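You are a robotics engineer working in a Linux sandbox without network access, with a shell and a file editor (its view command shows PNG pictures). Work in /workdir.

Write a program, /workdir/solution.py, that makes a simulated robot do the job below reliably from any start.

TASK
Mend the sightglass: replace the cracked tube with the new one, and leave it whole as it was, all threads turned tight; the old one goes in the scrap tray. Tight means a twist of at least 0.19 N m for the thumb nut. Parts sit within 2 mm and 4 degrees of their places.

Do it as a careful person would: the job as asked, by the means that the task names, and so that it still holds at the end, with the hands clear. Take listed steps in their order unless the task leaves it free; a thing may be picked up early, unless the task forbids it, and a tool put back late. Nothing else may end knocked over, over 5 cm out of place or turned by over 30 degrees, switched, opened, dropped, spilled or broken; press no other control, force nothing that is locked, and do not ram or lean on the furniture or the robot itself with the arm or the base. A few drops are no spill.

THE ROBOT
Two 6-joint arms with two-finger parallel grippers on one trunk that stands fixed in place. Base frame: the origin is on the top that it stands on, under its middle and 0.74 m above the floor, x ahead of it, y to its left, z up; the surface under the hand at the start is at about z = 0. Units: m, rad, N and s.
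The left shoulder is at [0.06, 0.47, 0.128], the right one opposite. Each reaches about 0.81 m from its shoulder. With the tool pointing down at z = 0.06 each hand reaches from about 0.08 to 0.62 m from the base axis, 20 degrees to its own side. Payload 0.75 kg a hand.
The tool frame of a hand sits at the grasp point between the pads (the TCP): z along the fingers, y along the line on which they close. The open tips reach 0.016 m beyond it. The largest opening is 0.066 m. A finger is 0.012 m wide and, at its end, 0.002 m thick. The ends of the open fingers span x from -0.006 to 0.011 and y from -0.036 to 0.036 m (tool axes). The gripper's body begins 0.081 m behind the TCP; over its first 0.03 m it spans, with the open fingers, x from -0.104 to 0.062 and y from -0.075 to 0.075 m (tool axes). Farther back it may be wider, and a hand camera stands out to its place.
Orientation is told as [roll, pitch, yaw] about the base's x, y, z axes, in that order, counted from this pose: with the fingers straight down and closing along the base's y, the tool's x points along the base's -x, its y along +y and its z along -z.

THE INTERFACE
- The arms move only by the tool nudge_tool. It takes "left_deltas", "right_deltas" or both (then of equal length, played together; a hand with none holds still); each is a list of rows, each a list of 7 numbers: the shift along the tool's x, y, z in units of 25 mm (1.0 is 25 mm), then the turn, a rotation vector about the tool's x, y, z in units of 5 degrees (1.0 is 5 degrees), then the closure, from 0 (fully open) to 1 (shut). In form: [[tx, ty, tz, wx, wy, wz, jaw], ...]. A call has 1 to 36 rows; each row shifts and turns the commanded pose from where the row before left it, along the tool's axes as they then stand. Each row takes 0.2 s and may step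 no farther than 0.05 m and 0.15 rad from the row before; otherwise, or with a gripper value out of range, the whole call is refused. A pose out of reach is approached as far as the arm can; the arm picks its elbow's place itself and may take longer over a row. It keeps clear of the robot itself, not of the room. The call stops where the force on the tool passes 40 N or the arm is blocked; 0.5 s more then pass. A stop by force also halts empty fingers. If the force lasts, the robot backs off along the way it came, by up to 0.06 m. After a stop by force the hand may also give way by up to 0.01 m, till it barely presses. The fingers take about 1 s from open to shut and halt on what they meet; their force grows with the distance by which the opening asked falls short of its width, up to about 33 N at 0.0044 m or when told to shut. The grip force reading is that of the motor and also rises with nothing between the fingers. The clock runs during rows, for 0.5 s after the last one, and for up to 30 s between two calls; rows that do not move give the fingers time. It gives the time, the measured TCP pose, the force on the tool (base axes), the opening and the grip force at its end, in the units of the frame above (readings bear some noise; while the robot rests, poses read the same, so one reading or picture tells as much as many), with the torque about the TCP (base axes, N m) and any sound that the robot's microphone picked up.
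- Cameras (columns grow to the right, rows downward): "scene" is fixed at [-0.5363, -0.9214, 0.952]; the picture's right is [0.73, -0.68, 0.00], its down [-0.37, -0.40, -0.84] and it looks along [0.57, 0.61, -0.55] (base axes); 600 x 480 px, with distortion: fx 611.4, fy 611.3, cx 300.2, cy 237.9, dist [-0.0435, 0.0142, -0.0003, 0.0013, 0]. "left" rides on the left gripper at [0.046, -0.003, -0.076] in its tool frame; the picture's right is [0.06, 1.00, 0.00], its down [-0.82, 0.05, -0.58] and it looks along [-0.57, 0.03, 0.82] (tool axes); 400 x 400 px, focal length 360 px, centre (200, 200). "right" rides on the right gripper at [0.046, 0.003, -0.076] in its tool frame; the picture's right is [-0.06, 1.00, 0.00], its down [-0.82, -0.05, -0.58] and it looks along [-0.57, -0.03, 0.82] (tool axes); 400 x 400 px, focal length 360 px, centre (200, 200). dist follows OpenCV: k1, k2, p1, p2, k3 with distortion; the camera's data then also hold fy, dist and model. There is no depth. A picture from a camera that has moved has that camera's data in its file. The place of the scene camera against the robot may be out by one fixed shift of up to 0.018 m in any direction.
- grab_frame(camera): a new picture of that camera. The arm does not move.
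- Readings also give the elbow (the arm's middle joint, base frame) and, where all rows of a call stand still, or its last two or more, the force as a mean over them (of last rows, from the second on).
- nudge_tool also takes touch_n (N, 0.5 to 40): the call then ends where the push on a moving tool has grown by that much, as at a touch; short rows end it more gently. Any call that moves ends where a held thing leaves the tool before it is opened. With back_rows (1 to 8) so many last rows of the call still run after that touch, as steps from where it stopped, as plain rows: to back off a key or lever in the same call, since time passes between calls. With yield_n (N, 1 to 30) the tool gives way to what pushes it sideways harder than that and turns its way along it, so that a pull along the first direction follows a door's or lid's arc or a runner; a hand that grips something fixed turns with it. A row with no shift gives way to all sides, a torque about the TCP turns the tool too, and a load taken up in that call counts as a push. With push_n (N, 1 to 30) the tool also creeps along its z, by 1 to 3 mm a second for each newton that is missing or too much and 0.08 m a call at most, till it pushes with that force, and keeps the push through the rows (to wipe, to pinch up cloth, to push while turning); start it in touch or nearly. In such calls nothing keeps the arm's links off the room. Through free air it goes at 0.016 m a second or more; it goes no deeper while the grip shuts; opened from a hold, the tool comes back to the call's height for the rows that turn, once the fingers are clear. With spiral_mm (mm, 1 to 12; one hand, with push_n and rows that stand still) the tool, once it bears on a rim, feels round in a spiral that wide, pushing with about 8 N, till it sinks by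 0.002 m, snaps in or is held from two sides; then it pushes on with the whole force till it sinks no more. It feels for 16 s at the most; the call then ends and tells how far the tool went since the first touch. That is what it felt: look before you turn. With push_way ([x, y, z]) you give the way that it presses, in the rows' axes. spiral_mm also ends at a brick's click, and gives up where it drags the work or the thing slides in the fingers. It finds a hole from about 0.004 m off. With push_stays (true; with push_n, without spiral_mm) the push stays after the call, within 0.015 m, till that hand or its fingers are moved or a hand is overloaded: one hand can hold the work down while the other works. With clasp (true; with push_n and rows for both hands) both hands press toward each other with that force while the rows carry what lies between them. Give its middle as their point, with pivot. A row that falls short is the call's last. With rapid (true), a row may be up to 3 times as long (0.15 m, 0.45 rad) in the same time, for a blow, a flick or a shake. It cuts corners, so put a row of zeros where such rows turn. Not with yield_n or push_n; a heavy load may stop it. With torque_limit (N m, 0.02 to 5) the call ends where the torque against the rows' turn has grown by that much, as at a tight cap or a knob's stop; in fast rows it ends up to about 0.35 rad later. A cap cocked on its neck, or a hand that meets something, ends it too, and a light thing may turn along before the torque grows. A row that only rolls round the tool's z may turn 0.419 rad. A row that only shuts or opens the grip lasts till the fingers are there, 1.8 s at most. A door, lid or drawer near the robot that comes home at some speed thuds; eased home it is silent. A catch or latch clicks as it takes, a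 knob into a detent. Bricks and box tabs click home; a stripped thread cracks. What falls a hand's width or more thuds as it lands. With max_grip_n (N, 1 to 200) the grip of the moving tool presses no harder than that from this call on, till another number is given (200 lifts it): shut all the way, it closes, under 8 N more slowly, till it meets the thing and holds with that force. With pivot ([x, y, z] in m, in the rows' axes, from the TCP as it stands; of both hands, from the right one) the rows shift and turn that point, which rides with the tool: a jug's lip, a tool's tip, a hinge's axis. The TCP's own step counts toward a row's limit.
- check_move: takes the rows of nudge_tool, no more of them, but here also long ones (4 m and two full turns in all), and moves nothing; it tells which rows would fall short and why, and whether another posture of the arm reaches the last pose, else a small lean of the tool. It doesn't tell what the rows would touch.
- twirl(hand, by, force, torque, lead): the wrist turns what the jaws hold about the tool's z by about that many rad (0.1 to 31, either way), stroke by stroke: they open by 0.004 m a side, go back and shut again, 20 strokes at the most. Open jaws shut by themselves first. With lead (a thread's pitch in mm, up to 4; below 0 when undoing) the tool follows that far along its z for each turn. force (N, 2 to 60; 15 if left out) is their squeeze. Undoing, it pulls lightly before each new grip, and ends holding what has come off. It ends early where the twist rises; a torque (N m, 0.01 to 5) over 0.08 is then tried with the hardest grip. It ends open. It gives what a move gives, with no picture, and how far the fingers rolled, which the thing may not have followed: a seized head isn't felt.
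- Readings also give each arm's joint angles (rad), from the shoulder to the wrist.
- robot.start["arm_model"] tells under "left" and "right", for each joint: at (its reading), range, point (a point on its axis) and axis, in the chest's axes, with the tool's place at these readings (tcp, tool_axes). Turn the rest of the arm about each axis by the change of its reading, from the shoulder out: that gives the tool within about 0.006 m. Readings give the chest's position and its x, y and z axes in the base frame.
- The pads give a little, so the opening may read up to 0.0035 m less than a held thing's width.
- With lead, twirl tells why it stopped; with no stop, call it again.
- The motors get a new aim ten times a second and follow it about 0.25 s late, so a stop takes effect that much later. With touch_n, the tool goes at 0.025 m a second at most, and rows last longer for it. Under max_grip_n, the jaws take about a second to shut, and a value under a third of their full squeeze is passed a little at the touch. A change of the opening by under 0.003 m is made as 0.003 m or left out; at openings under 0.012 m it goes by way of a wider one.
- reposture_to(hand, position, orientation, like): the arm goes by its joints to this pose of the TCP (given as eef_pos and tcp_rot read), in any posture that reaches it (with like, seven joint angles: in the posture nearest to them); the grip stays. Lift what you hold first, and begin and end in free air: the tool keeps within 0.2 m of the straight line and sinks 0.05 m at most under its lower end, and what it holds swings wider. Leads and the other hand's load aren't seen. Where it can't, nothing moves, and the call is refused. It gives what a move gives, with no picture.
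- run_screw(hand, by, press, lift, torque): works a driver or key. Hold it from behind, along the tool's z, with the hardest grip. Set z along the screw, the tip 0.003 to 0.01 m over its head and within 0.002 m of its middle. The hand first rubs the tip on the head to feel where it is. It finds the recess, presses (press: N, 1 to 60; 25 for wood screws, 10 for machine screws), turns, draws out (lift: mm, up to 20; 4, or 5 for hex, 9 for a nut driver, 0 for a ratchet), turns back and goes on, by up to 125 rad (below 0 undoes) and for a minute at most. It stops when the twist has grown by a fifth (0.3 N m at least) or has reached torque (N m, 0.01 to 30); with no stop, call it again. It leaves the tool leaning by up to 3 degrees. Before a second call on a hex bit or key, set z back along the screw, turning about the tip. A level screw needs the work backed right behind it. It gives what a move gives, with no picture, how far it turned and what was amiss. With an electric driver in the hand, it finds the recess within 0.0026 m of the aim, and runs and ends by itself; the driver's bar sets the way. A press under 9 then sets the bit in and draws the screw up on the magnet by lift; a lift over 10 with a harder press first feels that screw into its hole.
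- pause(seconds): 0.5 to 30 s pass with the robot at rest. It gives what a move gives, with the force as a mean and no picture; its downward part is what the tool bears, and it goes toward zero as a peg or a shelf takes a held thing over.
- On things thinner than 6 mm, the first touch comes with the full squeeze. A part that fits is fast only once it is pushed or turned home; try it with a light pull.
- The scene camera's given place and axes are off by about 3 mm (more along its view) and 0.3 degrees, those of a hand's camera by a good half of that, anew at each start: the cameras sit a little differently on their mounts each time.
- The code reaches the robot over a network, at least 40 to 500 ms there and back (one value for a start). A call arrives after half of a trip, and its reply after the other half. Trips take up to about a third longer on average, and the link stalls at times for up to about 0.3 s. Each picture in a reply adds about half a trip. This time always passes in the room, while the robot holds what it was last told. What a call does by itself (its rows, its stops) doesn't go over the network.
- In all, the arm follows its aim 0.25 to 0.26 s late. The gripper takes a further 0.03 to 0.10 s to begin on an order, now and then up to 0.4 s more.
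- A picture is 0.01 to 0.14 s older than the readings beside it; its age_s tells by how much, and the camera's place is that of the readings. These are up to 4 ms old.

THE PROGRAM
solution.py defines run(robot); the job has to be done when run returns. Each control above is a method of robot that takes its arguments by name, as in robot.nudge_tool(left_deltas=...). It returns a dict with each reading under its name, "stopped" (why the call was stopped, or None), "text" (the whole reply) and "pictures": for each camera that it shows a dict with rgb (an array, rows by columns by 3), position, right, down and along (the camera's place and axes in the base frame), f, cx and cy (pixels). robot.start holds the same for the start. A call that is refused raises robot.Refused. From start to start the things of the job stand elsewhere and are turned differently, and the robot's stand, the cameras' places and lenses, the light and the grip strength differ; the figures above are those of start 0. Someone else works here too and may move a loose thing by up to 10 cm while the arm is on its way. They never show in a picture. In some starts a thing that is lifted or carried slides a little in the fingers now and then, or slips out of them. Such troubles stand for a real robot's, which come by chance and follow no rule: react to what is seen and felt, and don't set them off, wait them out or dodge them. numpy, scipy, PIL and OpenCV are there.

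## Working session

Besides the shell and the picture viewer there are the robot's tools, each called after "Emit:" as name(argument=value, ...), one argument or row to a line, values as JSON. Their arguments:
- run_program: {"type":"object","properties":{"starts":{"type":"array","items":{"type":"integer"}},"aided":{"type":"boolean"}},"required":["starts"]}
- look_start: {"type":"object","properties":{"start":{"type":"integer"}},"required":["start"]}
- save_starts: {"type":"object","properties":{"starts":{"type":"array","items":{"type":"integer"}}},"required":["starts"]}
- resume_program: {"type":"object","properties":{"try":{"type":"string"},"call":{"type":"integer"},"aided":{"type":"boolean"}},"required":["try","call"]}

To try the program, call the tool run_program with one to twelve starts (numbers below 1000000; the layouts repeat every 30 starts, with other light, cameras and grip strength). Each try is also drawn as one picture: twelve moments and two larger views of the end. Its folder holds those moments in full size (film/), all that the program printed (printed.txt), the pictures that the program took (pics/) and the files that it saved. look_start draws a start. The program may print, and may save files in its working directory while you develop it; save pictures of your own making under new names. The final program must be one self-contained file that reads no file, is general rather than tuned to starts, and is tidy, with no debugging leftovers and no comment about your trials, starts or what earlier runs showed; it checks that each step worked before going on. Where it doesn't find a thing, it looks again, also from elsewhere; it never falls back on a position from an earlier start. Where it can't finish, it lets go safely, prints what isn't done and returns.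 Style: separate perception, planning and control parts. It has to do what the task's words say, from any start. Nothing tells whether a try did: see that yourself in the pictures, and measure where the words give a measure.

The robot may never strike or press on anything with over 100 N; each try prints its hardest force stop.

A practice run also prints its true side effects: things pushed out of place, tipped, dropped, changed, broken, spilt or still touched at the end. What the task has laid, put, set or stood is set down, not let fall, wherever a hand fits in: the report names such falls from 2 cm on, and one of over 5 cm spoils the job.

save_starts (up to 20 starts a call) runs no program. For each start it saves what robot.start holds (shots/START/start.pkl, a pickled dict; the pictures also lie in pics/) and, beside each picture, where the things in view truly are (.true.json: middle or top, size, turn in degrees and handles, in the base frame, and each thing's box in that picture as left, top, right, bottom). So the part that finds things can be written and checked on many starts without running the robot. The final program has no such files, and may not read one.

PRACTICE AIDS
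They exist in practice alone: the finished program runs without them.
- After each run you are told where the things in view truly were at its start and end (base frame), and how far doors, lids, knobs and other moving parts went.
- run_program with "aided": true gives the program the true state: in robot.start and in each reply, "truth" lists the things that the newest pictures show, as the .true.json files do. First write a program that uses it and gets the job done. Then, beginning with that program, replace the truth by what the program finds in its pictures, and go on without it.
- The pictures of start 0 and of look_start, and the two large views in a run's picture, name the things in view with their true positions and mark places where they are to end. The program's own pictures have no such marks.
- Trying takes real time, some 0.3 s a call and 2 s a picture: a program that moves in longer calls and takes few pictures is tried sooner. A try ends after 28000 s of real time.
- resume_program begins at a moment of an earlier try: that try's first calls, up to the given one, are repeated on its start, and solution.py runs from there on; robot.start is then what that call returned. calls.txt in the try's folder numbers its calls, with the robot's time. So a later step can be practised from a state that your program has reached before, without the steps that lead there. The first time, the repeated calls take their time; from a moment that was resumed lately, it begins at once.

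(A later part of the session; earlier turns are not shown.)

Emit:
run_program(
  starts=[393,394,395,396,397,398,399,400,401,402,403,404],
)

```text
start 393: the program ran to its end; ended at 1565 s after 911 calls; force stops 0; side effects: none; picture: runs/190_start393/film.png
truly, at the start (base frame, m): rubber seal middle [0.17, 0.11, 0.063], turned -90.0 degrees; new tube middle [0.051, 0.316, 0.038], turned 94.0 degrees; top flange middle [0.17, 0.11, 0.152], turned -90.0 degrees; thumb nut middle [0.214, 0.11, 0.164], turned -90.0 degrees; thumb nut middle [0.148, 0.148, 0.164], turned -90.0 degrees; thumb nut middle [0.148, 0.072, 0.164], turned -90.0 degrees; cracked tube middle [0.17, 0.11, 0.099], turned -90.0 degrees; scrap tray top [0.336, -0.1, 0.004], turned -111.0 degrees; leaflet middle [0.422, 0.431, 0.133], turned -75.0 degrees
truly, at the end (base frame, m): rubber seal middle [0.17, 0.11, 0.063], turned -89.0 degrees; new tube middle [0.17, 0.11, 0.099], turned 63.0 degrees; rubber seal middle [0.17, 0.11, 0.134], turned -133.0 degrees; top flange middle [0.171, 0.11, 0.152], turned -90.0 degrees; thumb nut middle [0.214, 0.11, 0.164], turned -105.0 degrees; thumb nut middle [0.148, 0.148, 0.164], turned -44.0 degrees; thumb nut middle [0.148, 0.072, 0.164], turned -36.0 degrees; cracked tube middle [0.338, -0.1, 0.042], turned -141.0 degrees; scrap tray top [0.336, -0.099, 0.004], turned -111.0 degrees; leaflet middle [0.422, 0.431, 0.133], turned -75.0 degrees
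The thumb nuts hold with 0.45, 0.42, 0.30 N m.
The sight glass is mended and the cracked tube is in the scrap tray.

start 394: the program ran to its end; ended at 1318 s after 848 calls; force stops 0; side effects: none; picture: runs/190_start394/film.png
truly, at the start (base frame, m): new tube middle [0.033, 0.313, 0.038], turned 145.0 degrees; top flange middle [0.17, 0.11, 0.152], turned -90.0 degrees; thumb nut middle [0.214, 0.11, 0.164], turned -90.0 degrees; thumb nut middle [0.148, 0.148, 0.164], turned -90.0 degrees; thumb nut middle [0.148, 0.072, 0.164], turned -90.0 degrees; cracked tube middle [0.17, 0.11, 0.099], turned -90.0 degrees; scrap tray top [0.26, -0.135, 0.004], turned -85.0 degrees; leaflet middle [0.424, 0.314, 0.133], turned -77.0 degrees
truly, at the end (base frame, m): rubber seal middle [0.17, 0.109, 0.063], turned -90.0 degrees; new tube middle [0.17, 0.109, 0.099], turned 130.0 degrees; rubber seal middle [0.17, 0.11, 0.134], turned -143.0 degrees; top flange middle [0.169, 0.111, 0.153], turned -90.0 degrees; thumb nut middle [0.214, 0.11, 0.164], turned 145.0 degrees; thumb nut middle [0.148, 0.148, 0.164], turned 161.0 degrees; thumb nut middle [0.148, 0.072, 0.164], turned 125.0 degrees; cracked tube middle [0.26, -0.134, 0.042], turned -76.0 degrees; leaflet middle [0.424, 0.314, 0.133], turned -77.0 degrees
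The thumb nuts hold with 0.39, 0.35, 0.25 N m.
The sight glass is mended and the cracked tube is in the scrap tray.

start 395: the program ran to its end; ended at 1420 s after 929 calls; force stops 0; side effects: none; picture: runs/190_start395/film.png
truly, at the start (base frame, m): new tube middle [0.015, 0.102, 0.038], turned 33.0 degrees; top flange middle [0.17, 0.11, 0.152], turned -90.0 degrees; thumb nut middle [0.214, 0.11, 0.164], turned -90.0 degrees; thumb nut middle [0.148, 0.148, 0.164], turned -90.0 degrees; thumb nut middle [0.148, 0.072, 0.164], turned -90.0 degrees; cracked tube middle [0.17, 0.11, 0.099], turned -90.0 degrees; scrap tray top [0.198, -0.226, 0.004], turned -66.0 degrees; leaflet middle [0.453, 0.317, 0.133], turned -81.0 degrees; scrap tray middle [0.198, -0.226, 0.02], turned -66.0 degrees
truly, at the end (base frame, m): rubber seal middle [0.17, 0.11, 0.063], turned -90.0 degrees; new tube middle [0.17, 0.11, 0.099], turned 17.0 degrees; rubber seal middle [0.17, 0.111, 0.134], turned -75.0 degrees; top flange middle [0.17, 0.111, 0.152], turned -90.0 degrees; thumb nut middle [0.214, 0.11, 0.164], turned -90.0 degrees; thumb nut middle [0.148, 0.148, 0.164], turned -43.0 degrees; thumb nut middle [0.148, 0.072, 0.164], turned -36.0 degrees; cracked tube middle [0.196, -0.226, 0.042], turned -75.0 degrees; scrap tray top [0.198, -0.226, 0.004], turned -66.0 degrees; leaflet middle [0.453, 0.317, 0.133], turned -81.0 degrees; scrap tray middle [0.198, -0.226, 0.02], turned -66.0 degrees
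The thumb nuts hold with 0.45, 0.33, 0.35 N m.
The sight glass is mended and the cracked tube is in the scrap tray.

start 396: the program ran to its end; ended at 1491 s after 894 calls; force stops 0; side effects: none; picture: runs/190_start396/film.png
truly, at the start (base frame, m): rubber seal middle [0.12, 0.11, 0.063], turned -90.0 degrees; new tube middle [0.13, 0.277, 0.038], turned -169.0 degrees; top flange middle [0.12, 0.11, 0.152], turned -90.0 degrees; thumb nut middle [0.164, 0.11, 0.164], turned -90.0 degrees; thumb nut middle [0.098, 0.148, 0.164], turned -90.0 degrees; thumb nut middle [0.098, 0.072, 0.164], turned -90.0 degrees; cracked tube middle [0.12, 0.11, 0.099], turned -90.0 degrees; scrap tray top [0.013, -0.22, 0.004], turned -106.0 degrees; leaflet middle [0.433, 0.25, 0.133], turned -88.0 degrees
truly, at the end (base frame, m): rubber seal middle [0.12, 0.11, 0.063], turned -92.0 degrees; new tube middle [0.12, 0.11, 0.099], turned 175.0 degrees; rubber seal middle [0.12, 0.11, 0.134], turned -102.0 degrees; top flange middle [0.12, 0.109, 0.152], turned -90.0 degrees; thumb nut middle [0.164, 0.11, 0.164], turned -41.0 degrees; thumb nut middle [0.098, 0.148, 0.164], turned -33.0 degrees; thumb nut middle [0.098, 0.072, 0.164], turned -152.0 degrees; cracked tube middle [0.013, -0.217, 0.042], turned -73.0 degrees; leaflet middle [0.433, 0.25, 0.133], turned -88.0 degrees
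The thumb nuts hold with 0.45, 0.31, 0.32 N m.
The sight glass is mended and the cracked tube is in the scrap tray.

start 397: the program ran to its end; ended at 1804 s after 1207 calls; force stops 0; side effects: none; picture: runs/190_start397/film.png
truly, at the start (base frame, m): new tube middle [0.082, 0.327, 0.038], turned -100.0 degrees; top flange middle [0.17, 0.11, 0.152], turned -90.0 degrees; thumb nut middle [0.214, 0.11, 0.164], turned -90.0 degrees; thumb nut middle [0.148, 0.148, 0.164], turned -90.0 degrees; thumb nut middle [0.148, 0.072, 0.164], turned -90.0 degrees; cracked tube middle [0.17, 0.11, 0.099], turned -90.0 degrees; scrap tray top [0.293, -0.226, 0.004], turned -91.0 degrees; leaflet middle [0.477, 0.177, 0.133], turned -80.0 degrees; scrap tray middle [0.293, -0.226, 0.02], turned -91.0 degrees
truly, at the end (base frame, m): rubber seal middle [0.169, 0.111, 0.063], turned -115.0 degrees; new tube middle [0.169, 0.111, 0.099], turned -145.0 degrees; rubber seal middle [0.17, 0.111, 0.134], turned 177.0 degrees; top flange middle [0.171, 0.11, 0.152], turned -90.0 degrees; thumb nut middle [0.214, 0.11, 0.164], turned -66.0 degrees; thumb nut middle [0.148, 0.148, 0.164], turned -39.0 degrees; thumb nut middle [0.148, 0.072, 0.164], turned -60.0 degrees; cracked tube middle [0.293, -0.228, 0.042], turned -101.0 degrees; scrap tray middle [0.293, -0.226, 0.02], turned -91.0 degrees
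The thumb nuts hold with 0.38, 0.37, 0.36 N m.
The sight glass is mended and the cracked tube is in the scrap tray.

start 398: the program ran to its end; ended at 2566 s after 1467 calls; force stops 0; side effects: none; picture: runs/190_start398/film.png
truly, at the start (base frame, m): new tube middle [0.337, 0.201, 0.038], turned -148.0 degrees; top flange middle [0.17, 0.11, 0.152], turned -90.0 degrees; thumb nut middle [0.214, 0.11, 0.164], turned -90.0 degrees; thumb nut middle [0.148, 0.148, 0.164], turned -90.0 degrees; thumb nut middle [0.148, 0.072, 0.164], turned -90.0 degrees; cracked tube middle [0.17, 0.11, 0.099], turned -90.0 degrees; scrap tray top [0.267, -0.105, 0.004], turned -116.0 degrees; leaflet middle [0.509, 0.208, 0.133], turned -91.0 degrees
truly, at the end (base frame, m): new tube middle [0.171, 0.111, 0.099], turned -163.0 degrees; top flange middle [0.171, 0.11, 0.152], turned -90.0 degrees; thumb nut middle [0.214, 0.11, 0.164], turned 38.0 degrees; thumb nut middle [0.148, 0.148, 0.164], turned -141.0 degrees; thumb nut middle [0.148, 0.072, 0.164], turned 27.0 degrees; cracked tube middle [0.268, -0.1, 0.042], turned -105.0 degrees; leaflet middle [0.509, 0.208, 0.133], turned -91.0 degrees
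The thumb nuts hold with 0.33, 0.51, 0.39 N m.
The sight glass is mended and the cracked tube is in the scrap tray.

start 399: the program ran to its end; ended at 1609 s after 927 calls; force stops 0; side effects: none; picture: runs/190_start399/film.png
truly, at the start (base frame, m): new tube middle [0.264, 0.258, 0.038], turned 98.0 degrees; top flange middle [0.17, 0.11, 0.152], turned -90.0 degrees; thumb nut middle [0.214, 0.11, 0.164], turned -90.0 degrees; thumb nut middle [0.148, 0.148, 0.164], turned -90.0 degrees; thumb nut middle [0.148, 0.072, 0.164], turned -90.0 degrees; cracked tube middle [0.17, 0.11, 0.099], turned -90.0 degrees; scrap tray top [0.294, -0.101, 0.004], turned -118.0 degrees; leaflet middle [0.437, 0.353, 0.133], turned -95.0 degrees
truly, at the end (base frame, m): new tube middle [0.171, 0.11, 0.099], turned 36.0 degrees; rubber seal middle [0.172, 0.11, 0.134], turned -120.0 degrees; top flange middle [0.171, 0.11, 0.152], turned -90.0 degrees; thumb nut middle [0.214, 0.11, 0.164], turned -86.0 degrees; thumb nut middle [0.148, 0.148, 0.164], turned -31.0 degrees; thumb nut middle [0.148, 0.072, 0.164], turned -39.0 degrees; cracked tube middle [0.296, -0.097, 0.042], turned -120.0 degrees; scrap tray top [0.294, -0.101, 0.004], turned -118.0 degrees; leaflet middle [0.437, 0.353, 0.133], turned -95.0 degrees
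The thumb nuts hold with 0.40, 0.30, 0.35 N m.
The sight glass is mended and the cracked tube is in the scrap tray.

start 400: the program ran to its end; ended at 1414 s after 923 calls; force stops 0; side effects: none; picture: runs/190_start400/film.png
truly, at the start (base frame, m): new tube middle [0.166, 0.231, 0.038], turned 153.0 degrees; top flange middle [0.17, 0.06, 0.152], turned -90.0 degrees; thumb nut middle [0.214, 0.06, 0.164], turned -90.0 degrees; thumb nut middle [0.148, 0.098, 0.164], turned -90.0 degrees; thumb nut middle [0.148, 0.022, 0.164], turned -90.0 degrees; cracked tube middle [0.17, 0.06, 0.099], turned -90.0 degrees; scrap tray top [0.083, -0.248, 0.004], turned -77.0 degrees; leaflet middle [0.398, 0.253, 0.133], turned -95.0 degrees; scrap tray middle [0.083, -0.248, 0.02], turned -77.0 degrees
truly, at the end (base frame, m): new tube middle [0.17, 0.06, 0.099], turned 165.0 degrees; rubber seal middle [0.17, 0.061, 0.134], turned -89.0 degrees; top flange middle [0.17, 0.06, 0.152], turned -90.0 degrees; thumb nut middle [0.214, 0.06, 0.164], turned -58.0 degrees; thumb nut middle [0.148, 0.098, 0.164], turned -52.0 degrees; thumb nut middle [0.148, 0.022, 0.164], turned -36.0 degrees; cracked tube middle [0.082, -0.25, 0.042], turned -141.0 degrees; scrap tray top [0.083, -0.248, 0.004], turned -77.0 degrees; leaflet middle [0.398, 0.253, 0.133], turned -95.0 degrees; scrap tray middle [0.083, -0.248, 0.02], turned -77.0 degrees
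The thumb nuts hold with 0.52, 0.30, 0.28 N m.
The sight glass is mended and the cracked tube is in the scrap tray.

start 401: the program ran to its end; ended at 1403 s after 936 calls; force stops 0; side effects: none; picture: runs/190_start401/film.png
truly, at the start (base frame, m): new tube middle [0.122, 0.29, 0.038], turned 110.0 degrees; top flange middle [0.17, 0.11, 0.152], turned -90.0 degrees; thumb nut middle [0.214, 0.11, 0.164], turned -90.0 degrees; thumb nut middle [0.148, 0.148, 0.164], turned -90.0 degrees; thumb nut middle [0.148, 0.072, 0.164], turned -90.0 degrees; cracked tube middle [0.17, 0.11, 0.099], turned -90.0 degrees; scrap tray top [0.247, -0.11, 0.004], turned -72.0 degrees; leaflet middle [0.494, 0.353, 0.133], turned -96.0 degrees
truly, at the end (base frame, m): new tube middle [0.17, 0.11, 0.099], turned 112.0 degrees; rubber seal middle [0.169, 0.109, 0.134], turned 151.0 degrees; top flange middle [0.17, 0.109, 0.153], turned -90.0 degrees; thumb nut middle [0.214, 0.11, 0.164], turned 169.0 degrees; thumb nut middle [0.148, 0.148, 0.164], turned -87.0 degrees; thumb nut middle [0.148, 0.072, 0.164], turned 177.0 degrees; cracked tube middle [0.247, -0.11, 0.042], turned -118.0 degrees; leaflet middle [0.494, 0.353, 0.133], turned -96.0 degrees
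The thumb nuts hold with 0.36, 0.31, 0.27 N m.
The sight glass is mended and the cracked tube is in the scrap tray.

start 402: the program ran to its end; ended at 1530 s after 835 calls; force stops 0; side effects: none; picture: runs/190_start402/film.png
truly, at the start (base frame, m): new tube middle [0.177, 0.243, 0.038], turned 141.0 degrees; top flange middle [0.17, 0.11, 0.152], turned -90.0 degrees; thumb nut middle [0.214, 0.11, 0.164], turned -90.0 degrees; thumb nut middle [0.148, 0.148, 0.164], turned -90.0 degrees; thumb nut middle [0.148, 0.072, 0.164], turned -90.0 degrees; cracked tube middle [0.17, 0.11, 0.099], turned -90.0 degrees; scrap tray top [0.325, -0.191, 0.004], turned -52.0 degrees; leaflet middle [0.402, 0.268, 0.133], turned -82.0 degrees; scrap tray middle [0.325, -0.191, 0.02], turned -52.0 degrees
truly, at the end (base frame, m): rubber seal middle [0.17, 0.11, 0.063], turned -93.0 degrees; new tube middle [0.171, 0.11, 0.099], turned 80.0 degrees; rubber seal middle [0.171, 0.11, 0.134], turned 55.0 degrees; top flange middle [0.17, 0.109, 0.153], turned -90.0 degrees; thumb nut middle [0.214, 0.11, 0.164], turned 170.0 degrees; thumb nut middle [0.148, 0.148, 0.164], turned 100.0 degrees; thumb nut middle [0.148, 0.072, 0.164], turned 148.0 degrees; cracked tube middle [0.324, -0.19, 0.042], turned -119.0 degrees; leaflet middle [0.402, 0.268, 0.133], turned -82.0 degrees; scrap tray middle [0.325, -0.191, 0.02], turned -52.0 degrees
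The thumb nuts hold with 0.32, 0.35, 0.32 N m.
The sight glass is mended and the cracked tube is in the scrap tray.

start 403: the program ran to its end; ended at 1796 s after 951 calls; force stops 0; side effects: none; picture: runs/190_start403/film.png
truly, at the start (base frame, m): rubber seal middle [0.17, 0.11, 0.063], turned -90.0 degrees; new tube middle [0.054, 0.109, 0.038], turned 137.0 degrees; rubber seal middle [0.17, 0.11, 0.134], turned -90.0 degrees; top flange middle [0.17, 0.11, 0.152], turned -90.0 degrees; thumb nut middle [0.214, 0.11, 0.164], turned -90.0 degrees; thumb nut middle [0.148, 0.148, 0.164], turned -90.0 degrees; thumb nut middle [0.148, 0.072, 0.164], turned -90.0 degrees; cracked tube middle [0.17, 0.11, 0.099], turned -90.0 degrees; leaflet middle [0.374, 0.402, 0.133], turned -96.0 degrees; scrap tray middle [0.212, -0.172, 0.02], turned -71.0 degrees
truly, at the end (base frame, m): rubber seal middle [0.171, 0.11, 0.063], turned -89.0 degrees; new tube middle [0.171, 0.109, 0.099], turned -149.0 degrees; rubber seal middle [0.171, 0.11, 0.134], turned -75.0 degrees; top flange middle [0.17, 0.11, 0.152], turned -90.0 degrees; thumb nut middle [0.214, 0.11, 0.164], turned -51.0 degrees; thumb nut middle [0.148, 0.148, 0.164], turned -113.0 degrees; thumb nut middle [0.148, 0.072, 0.164], turned -83.0 degrees; cracked tube middle [0.212, -0.172, 0.042], turned -135.0 degrees; leaflet middle [0.374, 0.402, 0.133], turned -96.0 degrees; scrap tray middle [0.212, -0.172, 0.02], turned -71.0 degrees
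The thumb nuts hold with 0.42, 0.42, 0.33 N m.
The sight glass is mended and the cracked tube is in the scrap tray.

start 404: the program ran to its end; ended at 1553 s after 1014 calls; force stops 0; side effects: none; picture: runs/190_start404/film.png
truly, at the start (base frame, m): rubber seal middle [0.17, 0.11, 0.063], turned -90.0 degrees; new tube middle [0.132, 0.231, 0.038], turned -91.0 degrees; top flange middle [0.17, 0.11, 0.152], turned -90.0 degrees; thumb nut middle [0.214, 0.11, 0.164], turned -90.0 degrees; thumb nut middle [0.148, 0.148, 0.164], turned -90.0 degrees; thumb nut middle [0.148, 0.072, 0.164], turned -90.0 degrees; cracked tube middle [0.17, 0.11, 0.099], turned -90.0 degrees; scrap tray top [0.3, -0.199, 0.004], turned -69.0 degrees; leaflet middle [0.435, 0.189, 0.133], turned -83.0 degrees; scrap tray middle [0.3, -0.199, 0.02], turned -69.0 degrees
truly, at the end (base frame, m): rubber seal middle [0.17, 0.11, 0.063], turned -95.0 degrees; new tube middle [0.17, 0.11, 0.099], turned -106.0 degrees; rubber seal middle [0.17, 0.11, 0.134], turned -125.0 degrees; top flange middle [0.171, 0.109, 0.152], turned -90.0 degrees; thumb nut middle [0.214, 0.11, 0.163], turned 139.0 degrees; thumb nut middle [0.148, 0.148, 0.164], turned 155.0 degrees; thumb nut middle [0.148, 0.072, 0.163], turned 137.0 degrees; cracked tube middle [0.298, -0.202, 0.042], turned -94.0 degrees; scrap tray top [0.3, -0.199, 0.004], turned -69.0 degrees; leaflet middle [0.435, 0.189, 0.133], turned -83.0 degrees; scrap tray middle [0.3, -0.199, 0.02], turned -69.0 degrees
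The thumb nuts hold with 0.32, 0.46, 0.36 N m.
The sight glass is mended and the cracked tube is in the scrap tray.
```

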